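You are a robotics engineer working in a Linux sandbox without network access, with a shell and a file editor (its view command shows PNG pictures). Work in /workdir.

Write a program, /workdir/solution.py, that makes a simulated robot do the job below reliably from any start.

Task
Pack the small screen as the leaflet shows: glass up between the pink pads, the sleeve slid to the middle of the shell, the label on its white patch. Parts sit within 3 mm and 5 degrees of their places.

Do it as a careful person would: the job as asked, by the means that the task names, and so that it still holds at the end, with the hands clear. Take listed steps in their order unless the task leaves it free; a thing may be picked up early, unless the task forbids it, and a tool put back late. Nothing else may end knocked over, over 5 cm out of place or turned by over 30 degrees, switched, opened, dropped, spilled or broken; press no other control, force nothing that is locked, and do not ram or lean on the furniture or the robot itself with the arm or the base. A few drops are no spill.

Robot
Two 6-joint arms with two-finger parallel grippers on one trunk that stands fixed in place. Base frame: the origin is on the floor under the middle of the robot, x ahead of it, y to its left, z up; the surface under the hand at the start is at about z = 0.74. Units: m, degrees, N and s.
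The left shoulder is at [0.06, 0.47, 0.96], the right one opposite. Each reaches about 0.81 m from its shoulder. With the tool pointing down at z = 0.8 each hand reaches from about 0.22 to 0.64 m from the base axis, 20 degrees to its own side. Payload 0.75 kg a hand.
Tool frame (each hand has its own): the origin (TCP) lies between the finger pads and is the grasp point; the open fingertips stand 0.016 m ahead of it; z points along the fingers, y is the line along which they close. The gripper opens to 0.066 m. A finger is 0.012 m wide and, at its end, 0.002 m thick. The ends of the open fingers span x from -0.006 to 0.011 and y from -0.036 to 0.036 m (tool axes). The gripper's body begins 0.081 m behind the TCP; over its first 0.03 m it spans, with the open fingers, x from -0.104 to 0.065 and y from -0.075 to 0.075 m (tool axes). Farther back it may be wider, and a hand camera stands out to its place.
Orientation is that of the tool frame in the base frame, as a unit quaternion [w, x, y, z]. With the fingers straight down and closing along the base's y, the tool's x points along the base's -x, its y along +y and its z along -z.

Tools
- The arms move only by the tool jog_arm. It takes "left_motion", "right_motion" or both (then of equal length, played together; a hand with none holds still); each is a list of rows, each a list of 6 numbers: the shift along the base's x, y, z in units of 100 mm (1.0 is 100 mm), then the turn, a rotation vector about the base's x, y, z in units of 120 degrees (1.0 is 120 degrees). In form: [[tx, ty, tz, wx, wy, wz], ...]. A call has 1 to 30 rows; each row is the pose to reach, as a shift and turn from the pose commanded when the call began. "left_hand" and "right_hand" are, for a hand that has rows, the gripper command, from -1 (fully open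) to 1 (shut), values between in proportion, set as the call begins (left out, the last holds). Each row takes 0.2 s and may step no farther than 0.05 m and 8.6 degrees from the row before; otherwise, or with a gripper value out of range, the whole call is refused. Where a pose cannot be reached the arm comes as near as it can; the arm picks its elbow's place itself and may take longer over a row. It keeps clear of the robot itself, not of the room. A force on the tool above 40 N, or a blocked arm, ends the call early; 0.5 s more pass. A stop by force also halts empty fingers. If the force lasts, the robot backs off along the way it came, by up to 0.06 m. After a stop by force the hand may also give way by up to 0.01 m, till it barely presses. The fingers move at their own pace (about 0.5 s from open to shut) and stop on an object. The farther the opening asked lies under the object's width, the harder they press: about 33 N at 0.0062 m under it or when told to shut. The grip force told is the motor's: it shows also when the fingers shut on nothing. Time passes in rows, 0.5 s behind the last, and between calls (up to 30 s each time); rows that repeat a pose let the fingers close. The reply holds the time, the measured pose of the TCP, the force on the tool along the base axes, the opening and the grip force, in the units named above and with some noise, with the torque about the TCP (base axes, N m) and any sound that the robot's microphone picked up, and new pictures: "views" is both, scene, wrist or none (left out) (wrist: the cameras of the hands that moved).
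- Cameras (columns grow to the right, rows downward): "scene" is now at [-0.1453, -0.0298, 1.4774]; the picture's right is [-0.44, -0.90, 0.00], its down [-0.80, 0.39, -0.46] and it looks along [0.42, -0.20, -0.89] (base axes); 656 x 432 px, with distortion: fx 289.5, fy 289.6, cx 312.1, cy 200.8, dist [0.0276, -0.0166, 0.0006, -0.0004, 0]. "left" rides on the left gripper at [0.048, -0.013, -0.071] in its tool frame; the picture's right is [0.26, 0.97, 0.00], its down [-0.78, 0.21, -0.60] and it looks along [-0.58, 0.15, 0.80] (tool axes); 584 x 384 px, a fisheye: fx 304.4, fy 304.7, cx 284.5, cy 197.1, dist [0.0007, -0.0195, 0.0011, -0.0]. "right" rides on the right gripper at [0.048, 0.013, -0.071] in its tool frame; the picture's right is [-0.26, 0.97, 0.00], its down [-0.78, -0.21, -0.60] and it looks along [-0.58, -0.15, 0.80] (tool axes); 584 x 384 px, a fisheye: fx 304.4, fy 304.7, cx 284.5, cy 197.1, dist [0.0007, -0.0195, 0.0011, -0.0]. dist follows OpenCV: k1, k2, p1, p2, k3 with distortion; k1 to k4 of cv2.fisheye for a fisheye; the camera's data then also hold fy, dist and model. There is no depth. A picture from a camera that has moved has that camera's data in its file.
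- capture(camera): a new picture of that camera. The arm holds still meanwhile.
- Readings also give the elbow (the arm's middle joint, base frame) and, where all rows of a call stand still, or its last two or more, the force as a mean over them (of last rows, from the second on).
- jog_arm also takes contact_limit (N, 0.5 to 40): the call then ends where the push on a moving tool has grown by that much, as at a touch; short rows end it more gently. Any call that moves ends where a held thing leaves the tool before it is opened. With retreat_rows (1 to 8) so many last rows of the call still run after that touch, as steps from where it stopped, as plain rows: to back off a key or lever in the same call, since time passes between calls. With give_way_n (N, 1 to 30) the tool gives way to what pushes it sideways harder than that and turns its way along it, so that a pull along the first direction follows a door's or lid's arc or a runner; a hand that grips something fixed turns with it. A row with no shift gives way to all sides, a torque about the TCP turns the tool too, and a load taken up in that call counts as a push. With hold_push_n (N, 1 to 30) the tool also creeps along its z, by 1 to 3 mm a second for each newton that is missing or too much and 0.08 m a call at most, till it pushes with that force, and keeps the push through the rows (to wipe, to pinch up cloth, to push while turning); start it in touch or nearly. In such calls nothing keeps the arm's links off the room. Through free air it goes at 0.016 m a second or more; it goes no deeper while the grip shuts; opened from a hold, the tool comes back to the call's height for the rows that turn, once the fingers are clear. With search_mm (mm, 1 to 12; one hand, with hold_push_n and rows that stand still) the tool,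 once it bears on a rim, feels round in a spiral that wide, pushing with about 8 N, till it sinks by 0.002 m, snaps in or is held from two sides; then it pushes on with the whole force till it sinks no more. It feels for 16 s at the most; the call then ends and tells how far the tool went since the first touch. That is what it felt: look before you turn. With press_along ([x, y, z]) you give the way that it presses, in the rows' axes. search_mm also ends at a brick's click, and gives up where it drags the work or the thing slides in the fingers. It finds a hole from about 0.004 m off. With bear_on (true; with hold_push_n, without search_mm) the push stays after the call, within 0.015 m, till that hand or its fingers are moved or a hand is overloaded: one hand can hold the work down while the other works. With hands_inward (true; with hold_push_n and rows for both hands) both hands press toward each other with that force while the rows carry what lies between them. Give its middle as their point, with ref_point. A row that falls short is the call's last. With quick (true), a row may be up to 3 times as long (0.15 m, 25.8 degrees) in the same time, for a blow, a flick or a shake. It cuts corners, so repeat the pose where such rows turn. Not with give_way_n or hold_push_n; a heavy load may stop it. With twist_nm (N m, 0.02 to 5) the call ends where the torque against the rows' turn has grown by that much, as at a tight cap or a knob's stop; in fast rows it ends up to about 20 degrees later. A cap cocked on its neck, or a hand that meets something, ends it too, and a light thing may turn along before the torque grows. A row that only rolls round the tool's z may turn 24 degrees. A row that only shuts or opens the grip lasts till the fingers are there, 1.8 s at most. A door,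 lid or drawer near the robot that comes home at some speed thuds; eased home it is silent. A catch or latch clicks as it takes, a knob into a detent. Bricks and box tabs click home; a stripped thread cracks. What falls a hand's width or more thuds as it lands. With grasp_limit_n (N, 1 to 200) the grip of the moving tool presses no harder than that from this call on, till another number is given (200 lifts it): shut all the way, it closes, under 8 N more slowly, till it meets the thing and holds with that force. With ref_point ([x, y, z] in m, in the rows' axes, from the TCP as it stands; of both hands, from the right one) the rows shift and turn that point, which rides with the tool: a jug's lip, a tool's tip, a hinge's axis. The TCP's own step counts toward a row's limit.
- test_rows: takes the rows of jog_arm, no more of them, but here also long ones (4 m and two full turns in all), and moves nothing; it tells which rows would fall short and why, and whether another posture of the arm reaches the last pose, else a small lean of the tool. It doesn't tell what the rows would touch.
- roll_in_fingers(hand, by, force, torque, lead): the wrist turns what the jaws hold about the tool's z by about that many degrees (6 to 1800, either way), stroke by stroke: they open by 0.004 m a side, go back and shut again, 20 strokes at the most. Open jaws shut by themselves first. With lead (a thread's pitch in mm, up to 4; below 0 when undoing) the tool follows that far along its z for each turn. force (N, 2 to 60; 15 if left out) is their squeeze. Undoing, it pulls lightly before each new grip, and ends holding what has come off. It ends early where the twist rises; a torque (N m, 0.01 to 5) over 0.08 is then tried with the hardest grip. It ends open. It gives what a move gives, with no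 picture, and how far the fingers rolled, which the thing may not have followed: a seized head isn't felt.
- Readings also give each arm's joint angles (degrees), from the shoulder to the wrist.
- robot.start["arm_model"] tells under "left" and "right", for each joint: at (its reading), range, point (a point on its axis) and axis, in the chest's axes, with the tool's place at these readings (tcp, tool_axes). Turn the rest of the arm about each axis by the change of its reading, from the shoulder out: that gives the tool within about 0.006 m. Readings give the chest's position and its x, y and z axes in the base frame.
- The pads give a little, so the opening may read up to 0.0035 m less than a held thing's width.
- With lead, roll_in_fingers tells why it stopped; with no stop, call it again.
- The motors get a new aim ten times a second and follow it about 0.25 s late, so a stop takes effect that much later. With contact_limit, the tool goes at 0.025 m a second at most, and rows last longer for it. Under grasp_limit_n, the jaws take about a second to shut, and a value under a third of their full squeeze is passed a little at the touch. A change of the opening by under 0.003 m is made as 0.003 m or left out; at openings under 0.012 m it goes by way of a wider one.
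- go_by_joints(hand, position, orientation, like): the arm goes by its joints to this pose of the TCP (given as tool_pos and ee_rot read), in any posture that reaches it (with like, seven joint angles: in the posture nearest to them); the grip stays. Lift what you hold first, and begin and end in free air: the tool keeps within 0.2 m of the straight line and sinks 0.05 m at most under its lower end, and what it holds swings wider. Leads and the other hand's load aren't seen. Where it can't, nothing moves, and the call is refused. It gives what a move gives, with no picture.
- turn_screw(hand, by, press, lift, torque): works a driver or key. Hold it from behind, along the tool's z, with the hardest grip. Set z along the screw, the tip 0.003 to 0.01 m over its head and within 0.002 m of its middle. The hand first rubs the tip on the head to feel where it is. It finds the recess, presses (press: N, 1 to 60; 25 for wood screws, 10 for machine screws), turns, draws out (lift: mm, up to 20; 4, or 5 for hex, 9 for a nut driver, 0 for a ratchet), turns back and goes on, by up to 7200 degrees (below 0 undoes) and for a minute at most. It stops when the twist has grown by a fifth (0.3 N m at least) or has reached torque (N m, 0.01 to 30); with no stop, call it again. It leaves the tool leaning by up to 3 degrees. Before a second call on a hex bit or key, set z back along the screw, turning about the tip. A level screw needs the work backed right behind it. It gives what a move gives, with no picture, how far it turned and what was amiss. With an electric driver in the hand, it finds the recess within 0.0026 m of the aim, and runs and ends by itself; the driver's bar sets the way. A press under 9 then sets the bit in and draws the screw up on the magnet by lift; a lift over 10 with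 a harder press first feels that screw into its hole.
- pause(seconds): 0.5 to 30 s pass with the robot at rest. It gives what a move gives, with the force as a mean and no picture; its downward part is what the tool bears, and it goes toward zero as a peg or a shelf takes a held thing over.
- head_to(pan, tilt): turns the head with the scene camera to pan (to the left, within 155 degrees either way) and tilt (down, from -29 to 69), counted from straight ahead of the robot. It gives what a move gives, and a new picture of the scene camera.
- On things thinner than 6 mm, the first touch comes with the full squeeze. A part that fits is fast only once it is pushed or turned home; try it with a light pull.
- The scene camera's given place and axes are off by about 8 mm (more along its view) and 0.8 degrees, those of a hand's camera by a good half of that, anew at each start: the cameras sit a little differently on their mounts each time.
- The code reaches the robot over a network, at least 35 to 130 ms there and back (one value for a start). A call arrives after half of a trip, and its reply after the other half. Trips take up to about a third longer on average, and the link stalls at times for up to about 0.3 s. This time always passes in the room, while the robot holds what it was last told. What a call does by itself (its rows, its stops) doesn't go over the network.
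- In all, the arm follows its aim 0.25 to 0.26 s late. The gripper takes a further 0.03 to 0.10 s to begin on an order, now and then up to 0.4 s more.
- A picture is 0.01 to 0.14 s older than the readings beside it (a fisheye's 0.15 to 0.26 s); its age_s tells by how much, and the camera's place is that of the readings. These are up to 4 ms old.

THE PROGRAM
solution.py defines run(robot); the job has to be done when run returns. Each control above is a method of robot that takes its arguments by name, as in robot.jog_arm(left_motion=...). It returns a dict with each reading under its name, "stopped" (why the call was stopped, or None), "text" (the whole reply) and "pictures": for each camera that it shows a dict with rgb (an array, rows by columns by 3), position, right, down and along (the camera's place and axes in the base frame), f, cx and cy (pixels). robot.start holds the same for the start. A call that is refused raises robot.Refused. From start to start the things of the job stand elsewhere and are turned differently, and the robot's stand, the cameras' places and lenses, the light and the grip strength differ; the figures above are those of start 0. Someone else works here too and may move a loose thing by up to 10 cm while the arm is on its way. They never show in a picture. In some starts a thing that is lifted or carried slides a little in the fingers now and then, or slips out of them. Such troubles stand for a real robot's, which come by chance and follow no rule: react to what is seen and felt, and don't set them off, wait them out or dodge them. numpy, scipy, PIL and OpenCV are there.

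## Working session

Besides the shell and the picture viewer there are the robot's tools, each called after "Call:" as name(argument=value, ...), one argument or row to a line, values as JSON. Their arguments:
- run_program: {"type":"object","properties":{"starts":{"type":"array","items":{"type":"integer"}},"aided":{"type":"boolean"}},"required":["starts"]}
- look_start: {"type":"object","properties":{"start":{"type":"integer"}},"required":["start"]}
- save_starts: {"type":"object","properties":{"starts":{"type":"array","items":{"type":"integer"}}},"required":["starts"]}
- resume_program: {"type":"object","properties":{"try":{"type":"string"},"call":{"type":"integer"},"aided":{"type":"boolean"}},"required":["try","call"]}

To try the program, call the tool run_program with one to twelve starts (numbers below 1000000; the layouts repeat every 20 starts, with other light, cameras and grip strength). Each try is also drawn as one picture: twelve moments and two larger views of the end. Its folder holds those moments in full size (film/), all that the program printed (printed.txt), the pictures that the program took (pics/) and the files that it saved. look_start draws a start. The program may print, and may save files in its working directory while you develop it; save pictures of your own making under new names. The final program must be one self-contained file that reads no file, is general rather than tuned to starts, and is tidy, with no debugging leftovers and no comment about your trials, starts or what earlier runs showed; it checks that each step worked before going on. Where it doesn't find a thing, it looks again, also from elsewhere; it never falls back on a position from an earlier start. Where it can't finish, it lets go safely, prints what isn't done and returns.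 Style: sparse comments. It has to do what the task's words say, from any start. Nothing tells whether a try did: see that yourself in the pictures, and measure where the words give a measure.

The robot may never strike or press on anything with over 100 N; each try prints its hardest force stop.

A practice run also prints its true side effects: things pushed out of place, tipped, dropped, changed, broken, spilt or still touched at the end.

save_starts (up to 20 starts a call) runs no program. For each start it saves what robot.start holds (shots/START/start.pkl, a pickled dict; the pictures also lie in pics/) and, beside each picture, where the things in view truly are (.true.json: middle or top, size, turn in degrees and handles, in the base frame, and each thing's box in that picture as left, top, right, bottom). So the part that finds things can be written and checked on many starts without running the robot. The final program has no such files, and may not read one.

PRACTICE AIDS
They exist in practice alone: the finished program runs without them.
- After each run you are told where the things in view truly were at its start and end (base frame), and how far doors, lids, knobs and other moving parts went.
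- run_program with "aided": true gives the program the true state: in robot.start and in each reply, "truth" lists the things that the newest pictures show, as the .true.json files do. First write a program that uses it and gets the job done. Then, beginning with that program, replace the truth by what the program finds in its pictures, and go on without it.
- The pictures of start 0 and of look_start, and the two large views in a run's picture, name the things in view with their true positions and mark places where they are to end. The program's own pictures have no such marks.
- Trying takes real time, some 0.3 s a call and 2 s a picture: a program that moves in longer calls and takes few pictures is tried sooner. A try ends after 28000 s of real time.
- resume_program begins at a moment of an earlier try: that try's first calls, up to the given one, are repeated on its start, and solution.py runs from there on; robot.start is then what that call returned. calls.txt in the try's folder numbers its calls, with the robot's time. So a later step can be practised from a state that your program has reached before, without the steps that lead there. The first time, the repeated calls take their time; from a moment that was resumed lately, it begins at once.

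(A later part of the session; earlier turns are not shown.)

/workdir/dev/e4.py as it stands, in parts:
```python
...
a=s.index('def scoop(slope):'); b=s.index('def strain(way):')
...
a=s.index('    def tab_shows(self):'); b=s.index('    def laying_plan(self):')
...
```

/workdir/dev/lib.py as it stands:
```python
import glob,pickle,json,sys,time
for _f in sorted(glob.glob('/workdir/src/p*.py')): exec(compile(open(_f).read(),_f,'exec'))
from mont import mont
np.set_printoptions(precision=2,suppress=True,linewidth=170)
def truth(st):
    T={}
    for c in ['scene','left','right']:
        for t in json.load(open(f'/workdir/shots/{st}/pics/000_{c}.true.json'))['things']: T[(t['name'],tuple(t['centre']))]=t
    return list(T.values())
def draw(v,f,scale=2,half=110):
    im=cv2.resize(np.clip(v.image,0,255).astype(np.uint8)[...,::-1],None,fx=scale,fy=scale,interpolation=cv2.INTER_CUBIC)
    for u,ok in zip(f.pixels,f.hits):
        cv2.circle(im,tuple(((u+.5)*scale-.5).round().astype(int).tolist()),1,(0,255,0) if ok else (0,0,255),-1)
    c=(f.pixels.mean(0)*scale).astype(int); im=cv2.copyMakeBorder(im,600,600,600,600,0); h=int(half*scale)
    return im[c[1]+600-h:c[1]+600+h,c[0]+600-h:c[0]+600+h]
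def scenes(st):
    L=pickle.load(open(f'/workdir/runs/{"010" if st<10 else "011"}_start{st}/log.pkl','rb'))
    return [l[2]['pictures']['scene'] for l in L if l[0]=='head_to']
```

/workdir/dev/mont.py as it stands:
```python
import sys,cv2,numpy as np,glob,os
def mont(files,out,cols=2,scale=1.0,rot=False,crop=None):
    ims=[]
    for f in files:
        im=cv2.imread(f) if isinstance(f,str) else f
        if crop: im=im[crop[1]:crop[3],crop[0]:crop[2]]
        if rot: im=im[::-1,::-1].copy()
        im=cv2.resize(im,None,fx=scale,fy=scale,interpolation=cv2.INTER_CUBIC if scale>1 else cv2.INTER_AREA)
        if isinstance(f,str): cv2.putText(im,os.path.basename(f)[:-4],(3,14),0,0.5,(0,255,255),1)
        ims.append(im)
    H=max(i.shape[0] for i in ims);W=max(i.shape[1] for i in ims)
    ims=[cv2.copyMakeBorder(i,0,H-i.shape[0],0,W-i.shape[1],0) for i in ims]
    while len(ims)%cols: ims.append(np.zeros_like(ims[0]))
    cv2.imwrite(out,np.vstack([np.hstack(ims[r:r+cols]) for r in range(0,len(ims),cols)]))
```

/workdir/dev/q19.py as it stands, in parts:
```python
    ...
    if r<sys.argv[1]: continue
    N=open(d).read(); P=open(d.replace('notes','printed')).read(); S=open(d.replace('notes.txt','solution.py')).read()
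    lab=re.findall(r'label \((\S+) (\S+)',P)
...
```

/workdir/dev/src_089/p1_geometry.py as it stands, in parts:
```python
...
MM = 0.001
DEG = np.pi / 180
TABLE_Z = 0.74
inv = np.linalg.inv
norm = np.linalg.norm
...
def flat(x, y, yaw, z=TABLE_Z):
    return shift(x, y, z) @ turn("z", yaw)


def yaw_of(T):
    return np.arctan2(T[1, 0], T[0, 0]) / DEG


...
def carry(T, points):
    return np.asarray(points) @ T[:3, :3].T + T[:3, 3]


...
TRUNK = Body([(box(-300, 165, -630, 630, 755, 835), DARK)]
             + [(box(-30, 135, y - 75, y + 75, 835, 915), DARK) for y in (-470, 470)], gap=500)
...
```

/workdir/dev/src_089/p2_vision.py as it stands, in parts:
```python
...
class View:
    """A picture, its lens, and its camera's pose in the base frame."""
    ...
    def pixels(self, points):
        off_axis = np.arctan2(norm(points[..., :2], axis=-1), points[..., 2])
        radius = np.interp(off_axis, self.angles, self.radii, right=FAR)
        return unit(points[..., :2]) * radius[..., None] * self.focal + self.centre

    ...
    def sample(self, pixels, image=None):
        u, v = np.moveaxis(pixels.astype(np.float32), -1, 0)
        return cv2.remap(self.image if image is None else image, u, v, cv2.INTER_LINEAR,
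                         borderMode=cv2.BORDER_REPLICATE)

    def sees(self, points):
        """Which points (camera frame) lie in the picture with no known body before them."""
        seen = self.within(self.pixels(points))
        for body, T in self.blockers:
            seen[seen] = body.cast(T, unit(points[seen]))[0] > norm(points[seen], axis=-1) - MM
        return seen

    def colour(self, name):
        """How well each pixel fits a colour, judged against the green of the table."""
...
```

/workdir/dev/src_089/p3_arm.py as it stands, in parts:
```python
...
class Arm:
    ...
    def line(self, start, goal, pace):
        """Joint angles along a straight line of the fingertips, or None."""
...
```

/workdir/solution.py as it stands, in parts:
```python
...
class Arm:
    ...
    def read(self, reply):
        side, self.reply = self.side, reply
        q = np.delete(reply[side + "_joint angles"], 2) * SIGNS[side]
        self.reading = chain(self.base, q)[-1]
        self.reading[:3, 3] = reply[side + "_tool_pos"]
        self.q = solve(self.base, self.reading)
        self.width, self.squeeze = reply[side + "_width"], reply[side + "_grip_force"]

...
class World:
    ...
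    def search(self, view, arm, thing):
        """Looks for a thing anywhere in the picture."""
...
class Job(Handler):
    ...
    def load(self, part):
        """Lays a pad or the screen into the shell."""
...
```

```bash
cd /workdir; cat src/p2_vision.py
```

```text
# ---------------------------------------------------------------- pictures

# A view's fourth channel tells how green a pixel is, and is blind to the step from pink to grey.
LIGHT, MAGENTA, RED, BLUE, GREEN = np.array([[1 / 3, 1 / 3, 1 / 3, 0], [0.5, -1, 0.5, 0], [1, -1, 0, 0], [-1, 0, 1, 0],
                                             [0, 0, 0, 1]])
# For the colours inside and outside an edge: the channel that falls across it, and the least fall.
EDGES = {(GREY, GROUND): (-GREEN, 3.5), (PINK, GROUND): (RED, 12), (DARK, GROUND): (-LIGHT, 10),
         (BLACK, GROUND): (-LIGHT, 5), (NAVY, GROUND): (-LIGHT, 5), (NAVY, BLACK): (BLUE, 3.5),
         (WHITE, DARK): (LIGHT, 25), (LINER, DARK): (LIGHT, 25), (WHITE, GROUND): (LIGHT, 15),
         (WHITE, LINER): (BLUE, 9)}


def ramp(x, low, high):
    return np.clip((x - low) / (high - low), 0, 1)


class View:
    """A picture, its lens, and its camera's pose in the base frame."""

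    def __init__(self, picture):
        rgb = cv2.GaussianBlur(np.asarray(picture["rgb"], np.float32), (0, 0), 0.7)
        green = np.maximum(-(rgb @ MAGENTA[:3]), 0) * 150 / (rgb.mean(-1) + 40)
        self.image = np.dstack([rgb, green]).astype(np.float32)
        self.focal = np.array([picture["f"], picture.get("fy", picture["f"])])
        self.centre = np.array([picture["cx"], picture["cy"]])
        self.fisheye = picture.get("model") == "fisheye"
        self.angles = np.linspace(0, 1.5 if self.fisheye else 1.02, 1500)
        r = self.angles if self.fisheye else np.tan(self.angles)
        terms = list(picture.get("dist", []))[:4 if self.fisheye else 2]
        self.radii = r * (1 + sum(k * r ** (2 * i + 2) for i, k in enumerate(terms)))
        u, _, vt = np.linalg.svd(np.c_[picture["right"], picture["down"], picture["along"]])
        self.pose = shift(*picture["position"])
        self.pose[:3, :3] = u @ vt
        self.blockers = []
        self._colours = None

    def pixels(self, points):
        off_axis = np.arctan2(norm(points[..., :2], axis=-1), points[..., 2])
        radius = np.interp(off_axis, self.angles, self.radii, right=FAR)
        return unit(points[..., :2]) * radius[..., None] * self.focal + self.centre

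    def rays(self, pixels):
        plane = (pixels - self.centre) / self.focal
        off_axis = np.interp(norm(plane, axis=-1), self.radii, self.angles)[..., None]
        return np.concatenate([unit(plane) * np.sin(off_axis), np.cos(off_axis)], -1)

    def within(self, pixels, margin=4):
        height, width = self.image.shape[:2]
        inside = (pixels > margin).all(-1) & (pixels < [width - 1 - margin, height - 1 - margin]).all(-1)
        return inside & (norm(pixels - self.centre, axis=-1) < 285) if self.fisheye else inside

    def sample(self, pixels, image=None):
        u, v = np.moveaxis(pixels.astype(np.float32), -1, 0)
        return cv2.remap(self.image if image is None else image, u, v, cv2.INTER_LINEAR,
                         borderMode=cv2.BORDER_REPLICATE)

    def sees(self, points):
        """Which points (camera frame) lie in the picture with no known body before them."""
        seen = self.within(self.pixels(points))
        for body, T in self.blockers:
            seen[seen] = body.cast(T, unit(points[seen]))[0] > norm(points[seen], axis=-1) - MM
        return seen

    def colour(self, name):
        """How well each pixel fits a colour, judged against the green of the table."""
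        if self._colours is None:
            logs = np.log(self.image + 8)
            green, lit = -(logs @ MAGENTA), self.image[..., 1] > 45
            level = np.percentile(cv2.blur(green, (7, 7))[lit], 96) if lit.any() else 0.2
            table = lit & (cv2.blur(green, (7, 7)) > 0.65 * level)
            base = np.median(logs[table], 0) if table.any() else np.log([100, 125, 110, 30])
            logs = logs - base
            light, red = logs @ LIGHT, logs @ RED
            grey = logs @ MAGENTA / max(-(base @ MAGENTA), 0.1)
            yellow = -(logs @ BLUE)
            pink = ramp(red, 0.25, 0.42) * ramp(grey, 1.2, 1.7) * ramp(yellow, 0.9, 0.7) * ramp(light, -0.6, -0.4)
            table = ramp(grey, 0.6, 0.35) * ramp(light, -0.9, -0.6) * ramp(yellow, 0.3, 0.2)
            bright = ramp(light, 0.1, 0.3) * (1 - pink)
            self._colours = {
                "pink": pink, "table": table, "bright": bright,
                "dark": ramp(light, 0.1, -0.1) * (1 - table) * (1 - pink),
                "black": ramp(light, -0.65, -1.0),
                "navy": ramp(-yellow, 0.08, 0.2) * ramp(light, -0.2, -0.5),
                "grey": ramp(grey, 0.4, 0.65) * ramp(light, -0.35, -0.1) * (1 - pink)}
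            self._colours = {k: v.astype(np.float32) for k, v in self._colours.items()}
        return self._colours[name]

    def flatten(self, T, xs, ys):
        """The brightness of a plane at T (camera frame), between limits in mm, at two pixels a millimetre."""
        grid = np.stack(np.meshgrid(np.arange(*xs, 0.5), np.arange(*ys, 0.5), [0], indexing="ij"), -1)[:, :, 0] * MM
        light = (self.sample(self.pixels(carry(T, grid))) @ LIGHT).astype(np.float32)
        return cv2.GaussianBlur(light, (0, 0), 1.2) - cv2.GaussianBlur(light, (0, 0), 8)

    def share(self, name, points):
        """The share of the visible points (camera frame) that show a colour, and how many are visible."""
        points = points[self.sees(points)]
        if not len(points):
            return 0.0, 0
        return float(self.sample(self.pixels(points)[None], self.colour(name)).mean()), len(points)


def find_edges(view, pixels, normals, channels, least, reach):
    """Where the channels fall most along the normals, within reach pixels, and whether they fall enough."""
    steps = np.arange(-reach - 2, reach + 2.01, 0.5)
    across = pixels[:, None] + steps[:, None] * normals[:, None]
    along = (normals[:, ::-1] * [-1, 1])[:, None]
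    profile = sum(view.sample(across + k * along) for k in (-1, 0, 1)) / 3
    change = profile[:, :-6] - profile[:, 6:]
    fall = np.einsum("nsc,nc->ns", change, channels)
    peak = (fall[:, 1:-1] >= fall[:, 2:]) & (fall[:, 1:-1] > fall[:, :-2])
    k = (fall[:, 1:-1] * peak * np.exp(-0.5 * (steps[4:-4] / reach) ** 2)).argmax(1)
    rows = np.arange(len(k))
    found = peak[rows, k] & (fall[rows, k + 1] > least)
    # Hue is blurred in these pictures, so the exact place comes from the whole change of colour.
    steep = np.einsum("nsc,nc->ns", profile[:, :-2] - profile[:, 2:], change[rows, k + 1])
    k = k + 1 + steep[rows[:, None], k[:, None] + np.arange(1, 6)].argmax(1)
    before, at, after = steep[rows, k - 1], steep[rows, k], steep[rows, k + 1]
    offset = steps[k + 1] + np.clip(0.25 * (before - after) / np.minimum(before - 2 * at + after, -1e-6), -0.3, 0.3)
    return pixels + np.where(found, offset, 0)[:, None] * normals, found


def outline(view, body, T):
    """The body's visible colour edges: points, pixels, outward normals, channels and least falls."""
    seen = carry(T, body.points)
    pixels, depth = view.pixels(seen), norm(seen, axis=1)
    normals = unit(view.pixels(carry(T, body.points + 0.1 * MM * body.tangents)) - pixels)[:, ::-1] * [-1, 1]
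    keep = view.within(pixels) & (body.cast(T, unit(seen))[0] > depth - MM)
    points, pixels, normals, depth = body.points[keep], pixels[keep], normals[keep], depth[keep]
    far_a, a, b, far_b = (body.cast(T, view.rays(pixels + k * normals))[1] for k in (-1.5, -0.15, 0.15, 1.5))
    pairs = list(zip(np.maximum(a, b), np.minimum(a, b)))
    keep = (far_a == a) & (far_b == b) & np.array([pair in EDGES for pair in pairs], bool)
    for other, there in view.blockers:
        for k in (-3, 3):
            behind = other.cast(there, view.rays(pixels + k * normals))[0]
            keep &= behind > np.where(np.maximum(a, b) == GREY, FAR - 1, depth - MM)
    normals = np.where((a < b)[:, None], -normals, normals)
    rules = [EDGES[pair] for pair, kept in zip(pairs, keep) if kept]
    return (points[keep], pixels[keep], normals[keep],
            np.array([r[0] for r in rules]).reshape(-1, 4), np.array([r[1] for r in rules]))


def slide_search(view, body, T, reach, swing):
    """The pose near T, slid and turned in its own plane, whose outline has most edges under it."""
    points, _, normals, channels, least = outline(view, body, T)
    if len(points) < 12:
        return T
    pixel = norm(T[:3, 3]) / view.focal[0]
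    step = max(2.5 * pixel, reach / 16)
    grid = np.mgrid[-reach:reach + step / 2:step, -reach:reach + step / 2:step, 0:1].reshape(3, -1).T
    side = normals * max(2.5, step / pixel)
    best, best_score = T, -np.inf
    for yaw in np.arange(-swing, swing + 1, 3):
        pixels = view.pixels(carry(T, carry(turn("z", yaw), points) + grid[:, None]))
        fall = ((view.sample(pixels - side) - view.sample(pixels + side)) * channels).sum(-1) / least
        score = (np.clip(fall, -0.5, 2) * view.within(pixels)).sum(1)
        if score.max() > best_score:
            best, best_score = T @ shift(*grid[score.argmax()]) @ turn("z", yaw), score.max()
    return best


class Fit:
    """A body's pose in a camera's frame, fitted to the edges near a guess with the given covariance."""

    def __init__(self, view, body, guess, spread, reaches=(7, 5, 3, 2, 2)):
        self.T, self.good, self.quality, self.count = guess, False, 0.0, 0
        prior = inv(spread)
        for reach in reaches:
            points, pixels, normals, channels, least = outline(view, body, self.T)
            if len(points) < 12:
                self.quality = 0.0
                return
            edges, found = find_edges(view, pixels, normals, channels, least, reach)
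            for _ in range(3):
                miss, J = slopes(lambda x: ((view.pixels(carry(self.T @ from_twist(x), points)) - edges)
                                            * normals).sum(1), 6)
                weight = found / ((0.25 * reach) ** 2 + miss ** 2)
                self.information = J.T @ (J * weight[:, None])
                pull = J.T @ (weight * miss)
                off = to_twist(inv(guess) @ self.T)
                self.T = self.T @ from_twist(-np.linalg.solve(self.information + prior, pull + prior @ off))
            close = np.maximum(1, 0.45 * MM * view.focal[0] / norm(carry(self.T, points), axis=1))
            self.pixels, self.hits = pixels, found & (np.abs(miss) < close)  #dev
            self.quality, self.count = (found & (np.abs(miss) < close)).mean(), len(points)
        self.good = self.count > 16 and self.quality > (0.65 if self.count > 30 else 0.85)
        # The step that the edges alone would still ask for, free of the prior's pull.
        self.rest = -np.linalg.solve(self.information + 0.01 * prior, pull)


def spread_of(x, y, z, tilt, yaw):
    return np.diag(np.array([x * MM, y * MM, z * MM, tilt * DEG, tilt * DEG, yaw * DEG]) ** 2)


# A look is a height and zones: colours, weight, outer and inner rectangle (x0, x1, y0, y1 in mm).
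def centred(half_x, half_y):
    return -half_x, half_x, -half_y, half_y


LOOKS = {
    "pad": (0.012, [(("pink",), 1, centred(46, 22), None), (("pink",), -0.8, centred(62, 38), centred(53, 29))]),
    "screen": (0.012, [(("black", "navy"), 1, centred(46, 22), None),
                       (("black", "navy"), -0.8, centred(60, 36), centred(53, 29)),
                       (("pink", "table"), -0.6, centred(46, 22), None)]),
    "shell": (0.008, [(("grey",), 1, centred(52, 23), None), (("table",), 0.7, centred(75, 47), centred(65, 37))]),
    "loaded": (0.010, [(("grey", "pink", "black", "navy"), 0.6, centred(52, 23), None),
                       (("grey",), 0.5, centred(56, 28), centred(50, 25)),
                       (("table",), 0.7, centred(75, 47), centred(65, 37))]),
    "sleeve": (SLEEVE_H, [(("bright",), 0.8, centred(26, 15), None), (("dark",), 1, centred(46, 28), centred(33, 21)),
                          (("table",), 0.4, centred(72, 54), centred(62, 44))]),
    "block": (BLOCK_H, [(("bright",), 1, centred(29, 29), None), (("bright",), 0.3, (-50, -36, -10, 10), None),
                        (("bright",), -0.8, centred(48, 48), centred(37, 37)),
                        (("dark",), 0.15, centred(48, 48), centred(35, 35))]),
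    "rest": (0.008, [(("dark", "pink"), 1, centred(60, 140), None),
                     (("table",), 0.6, centred(90, 170), centred(74, 154))]),
    "leaflet": (0.0, [(("grey",), 1, (8, 90, -200, 200), None), (("table",), 1, (-40, -10, -200, 200), None),
                      (("table",), 0.5, (0, 40, -290, 290), (-10, 50, -240, 240))]),
}


def candidates(view, look, area, count=1, yaws=range(0, 180, 6), cell=2.5 * MM):
    """The best places for a look in the picture, seen from above: (score, x, y, yaw)."""
    height, zones = LOOKS[look]
    half = int(max(np.hypot(*np.abs(z[2]).reshape(2, 2).max(1)) for z in zones) * MM / cell) + 1
    xs = np.arange(area[0] - half * cell, area[1] + half * cell, cell)
    ys = np.arange(area[2] - half * cell, area[3] + half * cell, cell)
    ground = np.stack(np.meshgrid(xs, ys, [TABLE_Z + height], indexing="ij"), -1)[:, :, 0]
    seen = carry(inv(view.pose), ground)
    pixels, known = view.pixels(seen), view.sees(seen) & (norm(seen, axis=-1) < (0.45 if view.fisheye else 2))
    maps = [(2 * view.sample(pixels, np.max([view.colour(c) for c in z[0]], 0)) - 1) * known for z in zones]
    kernel = np.stack(np.mgrid[-half:half + 1, -half:half + 1], -1) * cell / MM
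    scores = []
    for yaw in yaws:
        x, y = np.moveaxis(kernel @ turn("z", yaw)[:2, :2], -1, 0)
        total = 0
        for (_, weight, *rectangles), image in zip(zones, maps):
            outer, inner = (np.zeros(x.shape, bool) if r is None else (x > r[0]) & (x < r[1]) & (y > r[2]) & (y < r[3])
                            for r in rectangles)
            mask = (outer & ~inner).astype(np.float32)
            total = total + cv2.matchTemplate(image.astype(np.float32), mask, cv2.TM_CCORR) * weight / mask.sum()
        scores.append(total / sum(abs(z[1]) for z in zones))
    best, best_yaw = np.max(scores, 0), np.argmax(scores, 0)
    xs, ys, found = xs[half:-half], ys[half:-half], []
    for _ in range(count):
        i, j = np.unravel_index(best.argmax(), best.shape)
        found.append((float(best[i, j]), xs[i], ys[j], yaws[best_yaw[i, j]]))
        best[np.hypot(xs[:, None] - xs[i], ys - ys[j]) < 0.04] = -1
    return found


# Straight outline edges of a finger (mm, y from its gripping face): tip, far side, back.
FINGER_EDGES = (((6.2, 0, 16.03), (0.6, 0, 15.61), 6, 1), ((-2.83, 0.41, 11.38), (-21.85, 5.72, -40.96), 25, 1),
                ((9.12, 3.15, 12.97), (16.37, 19.0, -23.24), 25, -1))


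def fit_mount(shots, nominal):
    """The camera's pose in the tool frame, from its views of the fingers: [(view, opening)]."""
    points = np.vstack([np.linspace(a, b, n) for a, b, n, _ in FINGER_EDGES]) * MM
    tangents = np.vstack([[unit(np.subtract(b, a))] * n for a, b, n, _ in FINGER_EDGES]) * 0.1 * MM
    outward = np.concatenate([[side * sign] * n for side in (1, -1) for _, _, n, sign in FINGER_EDGES])

    def edges_of(view, width, mount, offset=0):
        one = points + offset + [0, width / 2, 0]
        return view.pixels(carry(inv(mount), np.vstack([one, one * [1, -1, 1]])))

    def normals_of(view, width, mount):
        ahead = edges_of(view, width, mount, tangents) - edges_of(view, width, mount)
        return unit(ahead)[:, ::-1] * [-1, 1] * outward[:, None]

    def contrast(mount):
        view, width = shots[0]
        pixels = edges_of(view, width, mount)[None]
        return np.minimum((view.sample(pixels + side) - view.sample(pixels - side)) @ LIGHT, 30).sum()

    side = 4 * normals_of(*shots[0], nominal)
    grid = np.mgrid[-10:11:2, -10:11:2, -18:19:3].reshape(3, -1).T * MM
    mount = max((nominal @ shift(*d) for d in grid), key=contrast)
    prior = inv(spread_of(3, 3, 6.5, 0.3, 0.3))
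    for reach in (10, 6, 4, 2, 2):
        marks = []
        for view, width in shots:
            pixels, normals = edges_of(view, width, mount), normals_of(view, width, mount)
            edges, found = find_edges(view, pixels, normals, np.tile(-LIGHT, (len(pixels), 1)), 16, reach)
            marks.append((edges, normals, found & view.within(pixels)))
        found = np.concatenate([m[2] for m in marks])
        for _ in range(3):
            miss, J = slopes(lambda x: np.concatenate([((edges_of(*shot, mount @ from_twist(x)) - m[0]) * m[1]).sum(1)
                                                       for shot, m in zip(shots, marks)]), 6)
            weight = found / ((0.2 * reach) ** 2 + miss ** 2)
            pull = J.T @ (weight * miss) + prior @ to_twist(inv(nominal) @ mount)
            mount = mount @ from_twist(-np.linalg.solve(J.T @ (J * weight[:, None]) + prior, pull))
    return mount, (found & (np.abs(miss) < 0.7)).mean()
```

```bash
cd /workdir/dev; python show.py 089_start109 263 274 284 292 295 299 s=1 c=3
```

```text
[263, 274, 284, 292, 295, 299]
```

View /workdir/v/a.png

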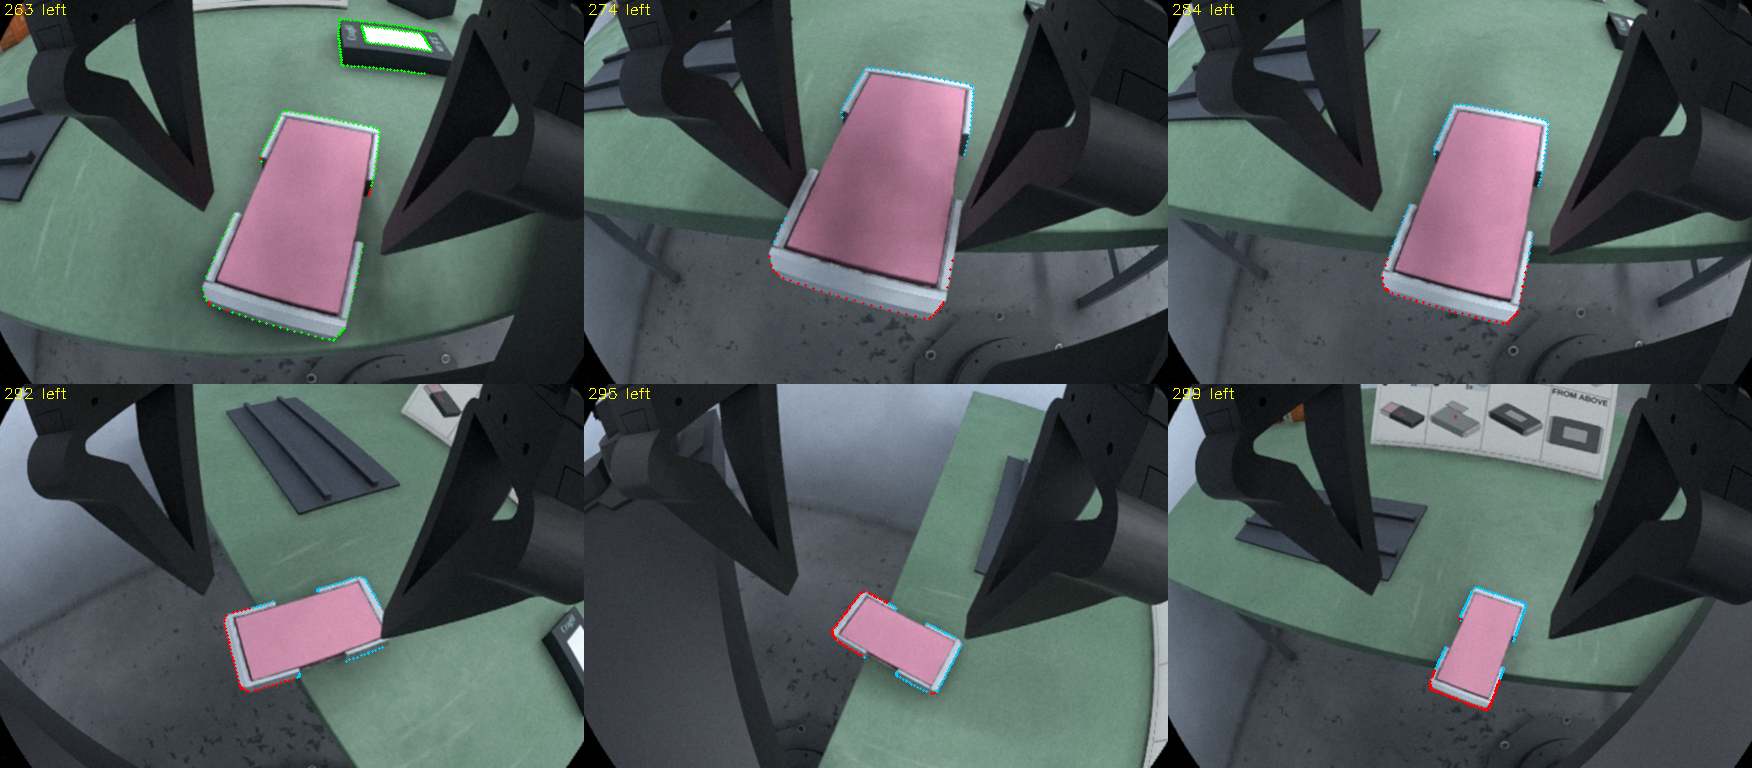

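```bash
cd /workdir/dev; cat > q21.py <<'E'
import glob,pickle,sys,cv2,numpy as np,re
exec(open('../src/p1_geometry.py').read()); exec(open('../src/p2_vision.py').read())
from mont import mont
import os
if not os.path.exists('surveys.pkl'):
    S={}
    for d in sorted(glob.glob('../runs/*/log.pkl'),reverse=True):
        st=int(re.search(r'start(\d+)',d)[1])
        if st in S or 'CALL0=' in open(d.replace('log.pkl','solution.py')).read()[-40000:].replace('"CALL0"',''): continue
        try: L=pickle.load(open(d,'rb'))
        except Exception: continue
        h=[(k,o) for n,k,o in L if n=='head_to' and k.get('tilt')==52 and k.get('pan')==0]
        if h: S[st]=h[0][1]['pictures']['scene']
    pickle.dump(S,open('surveys.pkl','wb'))
S=pickle.load(open('surveys.pkl','rb')); print(sorted(S))
ims=[]
for l in range(20):
    st=max(s for s in S if s%20==l); v=View(S[st])
    g=np.stack(np.meshgrid(np.arange(0.85,0.05,-0.004),np.arange(0.7,-0.7,-0.004),[TABLE_Z],indexing='ij'),-1)[:,:,0]
    px=v.pixels(carry(inv(v.pose),g)); im=np.ascontiguousarray(v.sample(px)[...,2::-1].clip(0,255).astype(np.uint8))
    cv2.rectangle(im,(int((0.7-0.3)/.004),int((0.85-0.6)/.004)),(int((0.7+0.35)/.004),int((0.85-0.17)/.004)),(0,0,255),1)
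    cv2.putText(im,str(st),(3,14),0,0.5,(0,255,255),1); ims.append(im)
mont(ims,'/workdir/v/a.png',5)
E
timeout 550 python q21.py
```

```text
[0, 1, 2, 3, 4, 5, 6, 7, 8, 9, 10, 11, 12, 13, 14, 15, 16, 17, 18, 19, 20, 24, 26, 31, 40, 41, 42, 43, 45, 47, 48, 49, 50, 51, 52, 53, 54, 55, 57, 59, 61, 62, 63, 65, 67, 68, 71, 79, 80, 81, 82, 83, 84, 85, 86, 87, 88, 89, 91, 94, 95, 98, 99, 100, 101, 102, 103, 104, 105, 106, 107, 108, 109, 110, 112, 113, 116, 117, 120, 124, 126]
```

View /workdir/v/a.png

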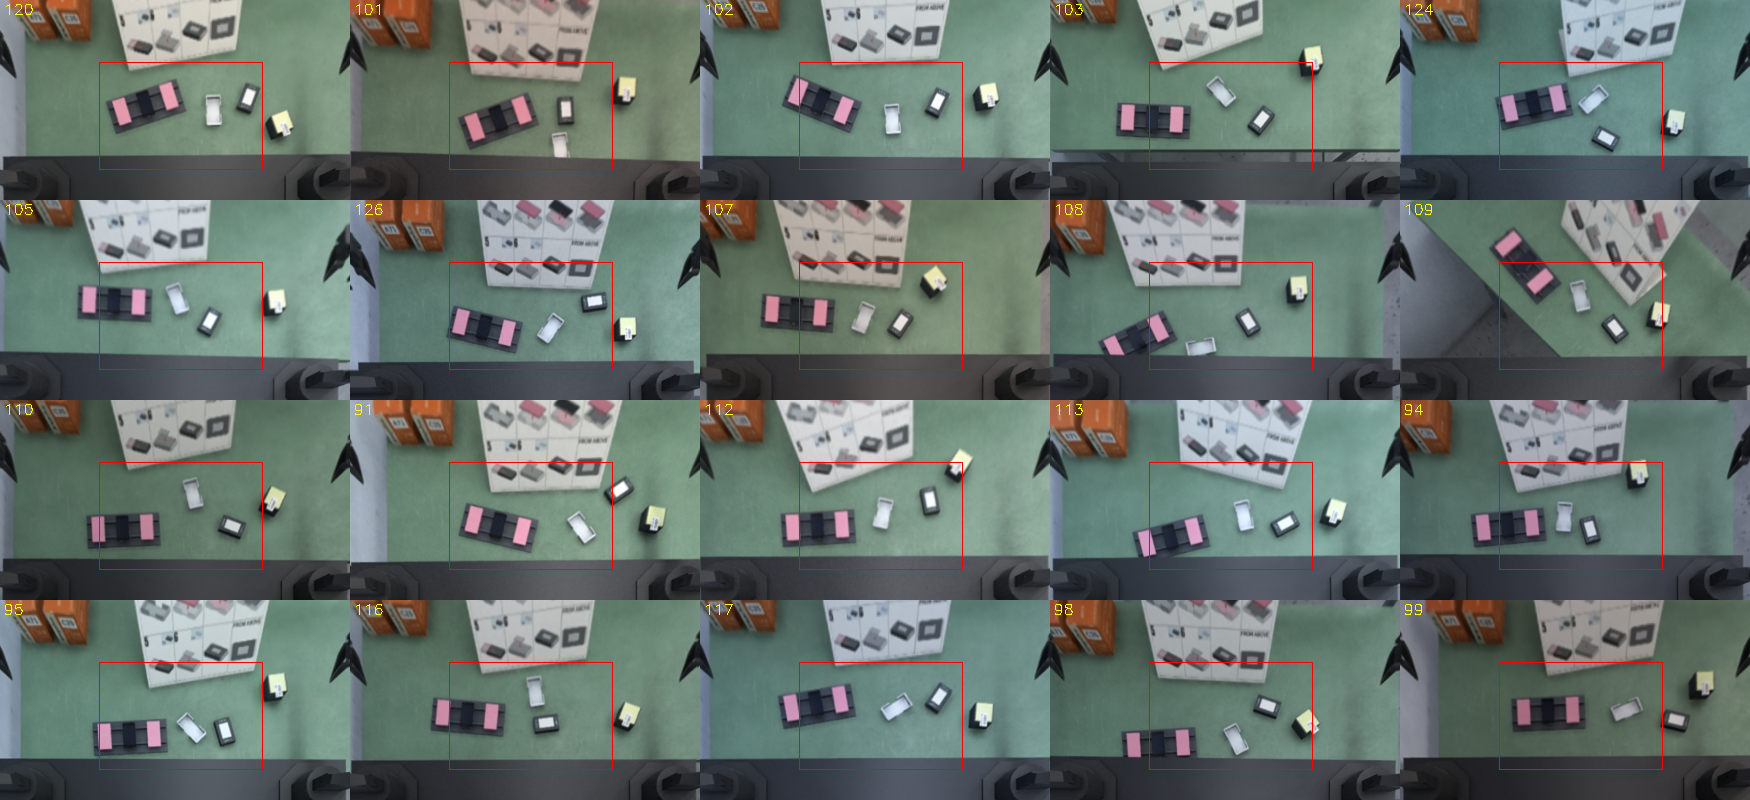

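```bash
cd /workdir/dev; cat dry.py; cat fake.py | head -80; grep -n "fixed" ../src/*.py
```

```text
from fake import *
import lib, traceback, multiprocessing as mp
MSG=[]; PIN=[]
lib.print=lambda *a:None; lib.note=lambda *a: PIN.append(a[1:] if a[0]=='pinch' else a[0]) if a[0] in('pinch','pushed','drag') else None; lib.sv=lambda T:''
def sv(T): return '(%.0f %.0f %.0f)' % (*T[:2, 3] * 1000, yaw_of(T))
def setq(s,q,why):
    s.q=np.array(q); T=chain(s.base,s.q)[-1]@TIP; hand=hand_body(round(s.width/MM))
    g=TRUNK.distance(inv(T),np.vstack([hand.points,hand.corners])).min(); e=np.minimum(s.q-LOWEST,HIGHEST-s.q).min()
    w=s.world; o=w.other(s); fn=[f.name for f in traceback.extract_stack() if f.filename.endswith(('p6_job.py',))][-1:]
    for name,b in [('hand',(hand_body(round(o.width/MM)),o.pose)),('leaf',w.fixed[-1])]+[(t.name,(t.body,t.pose)) for t in w.lying() if not t.thin]:
        if norm((b[1]-s.pose)[:3,3])<0.4 and len(w.fixed)>1:
            hb=np.vstack([hand.points,hand.corners]); d=b[0].distance(b[1],carry(s.pose,hb)).min()
            if fn!=['make_room'] and d<(-0.003 if name not in('shell','sleeve') else -0.0045) and not (name=='shell' and fn==['push_home']): MSG.append('%s %s %s %.0f'%(s.side[0],fn,name,d*1000))
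    if g<0.009 or e<-5: MSG.append('%s %s g%.0f e%.0f'%(s.side[0],[f.name for f in traceback.extract_stack() if f.filename.endswith(('p6_job.py',))][-1:],g*1000,e))
def follow(s,path,**k):
    for q in path[1::3]+path[-1:]: setq(s,q,'')
Arm.follow=follow
Arm.settle=lambda s,goal,*a,**k: setq(s,s.angles_for(goal),'')
Arm.sink=lambda s,d: None; Arm.picture=lambda s:None
def sink_to(s,h): T=s.pose; T[2,3]=h; setq(s,s.angles_for(T),'')
Arm.sink_to=sink_to; Arm.press=lambda s,h,b: sink_to(s,h)
Arm.shove=lambda s,way: setq(s,s.angles_for(shift(*way)@s.pose),'')
def open_to(s,w,force=200,lower=0): s.width=w if force>20 or force==20 else GRIPS[s.want.kind].width; s.squeeze=5
Arm.open_to=open_to
class V:
    def flatten(s,*a): return 1
    def share(s,*a): return 1,12
class F:
    def __init__(s,view,body,guess,*a): s.T,s.good,s.quality,s.count=guess,True,1,99
lib.Fit=F; lib.slide_search=lambda v,b,T,*a:T
class Dry(Job):
    def calibrate(s,arm): arm.q=arm.angles_for(s.parking(arm))
    def survey(s,*w):
        if s.ready: raise Trouble('survey')
        s.ready=True
    def look(s,arm,*w): s.last_view=V(); return True
    def check_load(s,arm): pass
    def find_label(s): s.find(s.block,s.right); return 0.0
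    def refine(s,arm,t): pass
    def read_label(s,arm,g): return g
    def clasp(s,arm,thing,*a):
        arm.want=thing
        if s.rng.random()<s.pw and not s.moved and thing.look!='x':
            for _ in range(50):
                a_,r=s.rng.uniform(0,6.3),s.rng.uniform(.04,.1); T=shift(r*np.cos(a_),r*np.sin(a_))@thing.pose
                if thing.pose[2,3]<0.745 and T[0,3]>0.21 and s.is_free(T,SHELL_HALF-0.006,thing,side=0.025): thing.pose=T; s.moved=thing.name+sv(T); raise Trouble('worker')
        Job.clasp(s,arm,thing,*a)
    def let_go(s,arm,by=2):
        t=arm.held; Job.let_go(s,arm,by); t.pose=t.pose@from_twist(np.r_[s.rng.normal(0,0.001,2),0,0,0,s.rng.normal(0,0.01)])
        if t.thin and t.pose[2,3]<0.746: t.pose=flat(*t.pose[:2,3],yaw_of(t.pose))
    def move(s,t,g): s.moves+=1; Job.move(s,t,g)
def one(seed):
    st=seed%20; rng=np.random.default_rng(seed); MSG.clear(); PIN.clear(); t0=time.time()
    w0=fake_world(st); w=Dry(FakeRobot(st)); w.rng=rng; w.ready=False; w.moved=''; w.pw=0.2*(seed>=20); w.moves=0
    for a in w.arms: a.read=lambda r:None; a.world=w
    w.fixed=w0.fixed
    for n,t in w0.things.items(): w.things[n].pose=t.pose
    if seed>=20:
        G=shift(*rng.uniform(-.02,.02,2))
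        for t in w.lying(): t.pose=G@t.pose
        for t in (w.shell,w.sleeve,w.block):
            for _ in range(50):
                T=shift(*rng.uniform(-.03,.03,2))@t.pose@turn('z',rng.uniform(-12,12) if t is w.block else rng.uniform(-180,180))
                if 0.27<T[0,3]<0.5 and w.is_free(T,0.06,t): t.pose=T; break
    lay=' '.join(t.name[:2]+sv(t.pose) for t in (w.rest,w.shell,w.sleeve,w.block)); tr=[]; ok=True
    steps=[w.get_ready,w.make_room]+[lambda i=i:w.load(w.parts[i]) for i in range(3)]+[w.slide,w.bring_label,w.lay_label,w.smooth,lambda:w.slide((2.2,2.2,2.5)),w.inspect]
    for i,step in enumerate(steps):
        for k in range(4):
            try:
                w.clear_hands(); step(); break
            except Trouble as e:
                if str(e)!='worker': tr.append('%d:%s@%s'%(i,e,[f.name for f in traceback.extract_tb(e.__traceback__) if f.filename.endswith('p6_job.py')][-1:]))
            except Exception as e: tr.append(repr(traceback.format_exc()[-150:]))
        else: ok=False; break
    return '%d %s %.0fs m%d %s s%s end%s'%(seed,'ok' if ok else 'FAIL',time.time()-t0,w.moves,PIN[:],w.slope,sv(w.sleeve.pose))+(' '+w.moved+' '+lay+' '+' '.join(dict.fromkeys(tr)) if tr else '')+' '+'; '.join(list(dict.fromkeys(MSG))[:3])
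if __name__=='__main__':
    seeds=[int(x) for x in sys.argv[2:]] if sys.argv[1]=='s' else range(int(sys.argv[1]),int(sys.argv[2]))
    with mp.Pool(2) as p:
        for r in p.imap(one,seeds): print(r,flush=True)
from lib import *
class FakeRobot:
    def __init__(s,st): s.start=pickle.load(open(f'/workdir/shots/{st}/start.pkl','rb'))
    def go_by_joints(s,**k): return s.start
def all_truth(st):
    import re
    T={}
    for t in truth(st): T.setdefault(t['name'],[]).append(t)
    return T
def fake_world(st):
    w=World(FakeRobot(st)); T=all_truth(st); th=w.things
    def P(t,z=TABLE_Z,dy=0): return flat(t['centre'][0],t['centre'][1],t['yaw']+dy,z)
    th['shell'].pose=P(T['moulded screen shell'][0]); th['sleeve'].pose=P(T['card sleeve'][0]); th['block'].pose=P(T['label block'][0],dy=90)
    s=T['small phone screen'][0]; th['screen'].pose=P(s,0.754); th['rest'].pose=P(s)
    th['first pad'].pose=th['screen'].pose@shift(y=-0.095); th['second pad'].pose=th['screen'].pose@shift(y=0.095)
    if 'sleeve leaflet' in T: w.fixed.append((LEAFLET,P(T['sleeve leaflet'][0],dy=90)@shift(-0.0965)))
    for a in w.arms: a.q=a.angles_for(w.parking(a))
    return w
../src/p4_world.py:37:        self.fixed, self.last_view = [(TRUNK, np.eye(4))], None
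../src/p4_world.py:68:        return self.fixed + [(t.body, t.pose) for t in self.lying(*but)]
../src/p4_world.py:337:        if len(self.fixed) == 1:
../src/p4_world.py:340:                self.fixed.append((LEAFLET, flat(x, y, yaw)))
```

```bash
cd /workdir/dev; cat > q22.py <<'E'
import glob,pickle,sys,cv2,numpy as np,re
exec(open('../src/p1_geometry.py').read()); exec(open('../src/p2_vision.py').read())
from mont import mont
S=pickle.load(open('surveys.pkl','rb'))
def edges(view,cell=5*MM):
    ground=np.mgrid[0.1:0.8:cell,-0.65:0.65:cell,TABLE_Z:TABLE_Z:1j][...,0].transpose(1,2,0)
    seen=carry(inv(view.pose),ground)
    green=(view.sample(view.pixels(seen),view.colour('table'))>0.7)&view.sees(seen)
    green=cv2.morphologyEx(green.astype(np.uint8),cv2.MORPH_OPEN,np.ones((7,7),np.uint8))
    corners=cv2.approxPolyDP(cv2.convexHull(ground[green>0,:2].astype(np.float32)),0.008,True)[:,0]
    out=[]
    for a,b in zip(corners,np.roll(corners,-1,0)):
        T=flat(*(a+b)/2,np.arctan2(*(b-a)[::-1])/DEG-90)
        beyond=carry(inv(view.pose)@T,np.linspace((0.02,-0.5,0),(0.02,0.5,0),20)*[1,norm(b-a),1])
        out.append((a,b,T,view.sees(beyond).mean()))
    return green,ground,out
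ims=[]
for st in sorted(S):
    v=View(S[st]); v.blockers=[(TRUNK,inv(v.pose))]
    green,ground,out=edges(v)
    near=[(round(T[0,3],3),round(T[1,3],2),round(yaw_of(T)),round(float(norm(b-a)),2),round(s,2)) for a,b,T,s in out if T[0,0]<-0.3]
    print(st,*['%.3f %.2f %d len %.2f s %.2f;'%n for n in near])
    if st in(3,43,63,83,103,9,49,89,109,108,101,98):
        im=v.sample(v.pixels(carry(inv(v.pose),ground)))[...,2::-1].clip(0,255).astype(np.uint8).copy(); im[green>0,2]+=60
        for a,b,T,s in out: cv2.line(im,*[(int((p[1]+.65)/.005),int((p[0]-.1)/.005)) for p in(a,b)],(0,0,255) if s>.5 else (255,0,0),1)
        im=cv2.resize(im[::-1,::-1],None,fx=1.6,fy=1.6); cv2.putText(im,str(st),(3,14),0,0.5,(0,255,255),1); ims.append(im)
mont(ims,'/workdir/v/a.png',4)
E
python q22.py
```

```text
0 0.233 -0.02 -180 len 1.26 s 0.90;
1 0.243 -0.00 -180 len 1.30 s 1.00;
2 0.225 -0.00 180 len 1.29 s 0.00;
3 0.248 -0.00 -179 len 1.30 s 1.00;
4 0.222 -0.01 -179 len 1.28 s 0.05;
5 0.225 -0.01 -180 len 1.28 s 0.15;
6 0.233 -0.03 -179 len 1.24 s 0.70;
7 0.225 0.00 -180 len 1.29 s 0.20;
8 0.242 0.00 -178 len 1.29 s 0.85;
9 0.778 0.61 113 len 0.04 s 1.00; 0.488 0.34 134 len 0.76 s 0.95; 0.215 -0.29 180 len 0.72 s 0.00;
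10 0.227 -0.02 179 len 1.26 s 0.55;
11 0.240 -0.05 180 len 1.20 s 1.00;
12 0.225 -0.00 180 len 1.29 s 0.00;
13 0.222 -0.00 -180 len 1.30 s 0.00;
14 0.218 0.00 -180 len 1.28 s 0.00;
15 0.215 -0.02 180 len 1.25 s 0.00;
16 0.243 -0.01 -180 len 1.28 s 1.00;
17 0.220 -0.01 -180 len 1.29 s 0.00;
18 0.222 0.16 179 len 0.97 s 0.25; 0.213 -0.49 -179 len 0.33 s 0.00;
19 0.233 -0.05 -180 len 1.20 s 0.95;
20 0.220 -0.02 180 len 1.26 s 0.00;
24 0.243 -0.00 -179 len 1.29 s 1.00;
26 0.227 -0.02 -179 len 1.25 s 0.50;
31 0.220 -0.05 -180 len 1.20 s 0.00;
40 0.230 -0.02 180 len 1.25 s 0.80;
41 0.215 0.42 179 len 0.46 s 0.00; 0.213 -0.23 -180 len 0.84 s 0.00;
42 0.215 -0.00 180 len 1.29 s 0.00;
43 0.250 -0.00 180 len 1.29 s 1.00;
45 0.220 -0.01 180 len 1.28 s 0.00;
47 0.225 0.00 179 len 1.28 s 0.35;
48 0.220 -0.00 180 len 1.29 s 0.00;
49 0.498 0.33 135 len 0.77 s 1.00; 0.225 -0.29 180 len 0.71 s 0.00;
50 0.222 -0.00 -180 len 1.30 s 0.00;
51 0.225 -0.05 -180 len 1.20 s 0.15;
52 0.215 -0.00 180 len 1.29 s 0.00;
53 0.238 -0.00 179 len 1.29 s 0.85;
54 0.215 0.00 180 len 1.28 s 0.00;
55 0.225 -0.03 180 len 1.23 s 0.00;
57 0.215 -0.01 180 len 1.28 s 0.00;
59 0.218 -0.06 -180 len 1.19 s 0.00;
61 0.222 -0.00 -180 len 1.30 s 0.00;
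62 0.218 -0.00 180 len 1.30 s 0.00;
63 0.267 -0.00 180 len 1.30 s 1.00;
65 0.245 -0.00 180 len 1.30 s 1.00;
67 0.245 -0.00 180 len 1.30 s 1.00;
68 0.218 0.22 179 len 0.85 s 0.00; 0.213 -0.42 -179 len 0.44 s 0.00;
71 0.235 -0.04 -180 len 1.23 s 0.90;
79 0.233 -0.05 -180 len 1.20 s 0.95;
80 0.225 -0.03 180 len 1.23 s 0.00;
81 0.215 -0.00 180 len 1.29 s 0.00;
82 0.215 -0.02 180 len 1.26 s 0.00;
83 0.270 -0.00 -180 len 1.30 s 1.00;
84 0.222 -0.00 -180 len 1.30 s 0.00;
85 0.213 0.38 179 len 0.54 s 0.00; 0.220 -0.27 -178 len 0.76 s 0.00;
86 0.215 -0.02 180 len 1.26 s 0.00;
87 0.220 0.22 179 len 0.86 s 0.00; 0.213 -0.41 -179 len 0.41 s 0.00;
88 0.215 0.01 180 len 1.27 s 0.00;
89 0.780 0.60 108 len 0.03 s 1.00; 0.487 0.32 134 len 0.78 s 0.95; 0.213 -0.30 -180 len 0.70 s 0.00;
91 0.215 -0.05 180 len 1.20 s 0.00;
94 0.237 0.01 180 len 1.27 s 1.00;
95 0.218 -0.02 180 len 1.27 s 0.00;
98 0.222 -0.00 179 len 1.30 s 0.05;
99 0.230 -0.05 -180 len 1.19 s 0.75;
100 0.218 -0.03 -180 len 1.23 s 0.00;
101 0.230 -0.00 179 len 1.30 s 0.60;
102 0.227 -0.00 180 len 1.30 s 0.45;
103 0.248 -0.00 -180 len 1.30 s 1.00;
104 0.215 0.51 178 len 0.27 s 0.00; 0.213 -0.14 -180 len 1.03 s 0.00;
105 0.233 -0.00 179 len 1.30 s 0.70;
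106 0.220 -0.03 180 len 1.24 s 0.00;
107 0.235 -0.00 180 len 1.29 s 1.00;
108 0.230 0.01 179 len 1.27 s 0.65;
109 0.502 0.34 135 len 0.79 s 1.00; 0.227 -0.29 -180 len 0.72 s 0.40;
110 0.218 -0.00 180 len 1.30 s 0.00;
112 0.227 -0.00 -180 len 1.30 s 0.45;
113 0.227 -0.00 -179 len 1.30 s 0.55;
116 0.215 -0.00 180 len 1.29 s 0.00;
117 0.222 -0.00 -180 len 1.30 s 0.00;
120 0.235 -0.03 -180 len 1.24 s 0.90;
124 0.233 -0.00 180 len 1.30 s 0.85;
126 0.215 -0.03 180 len 1.23 s 0.00;
```

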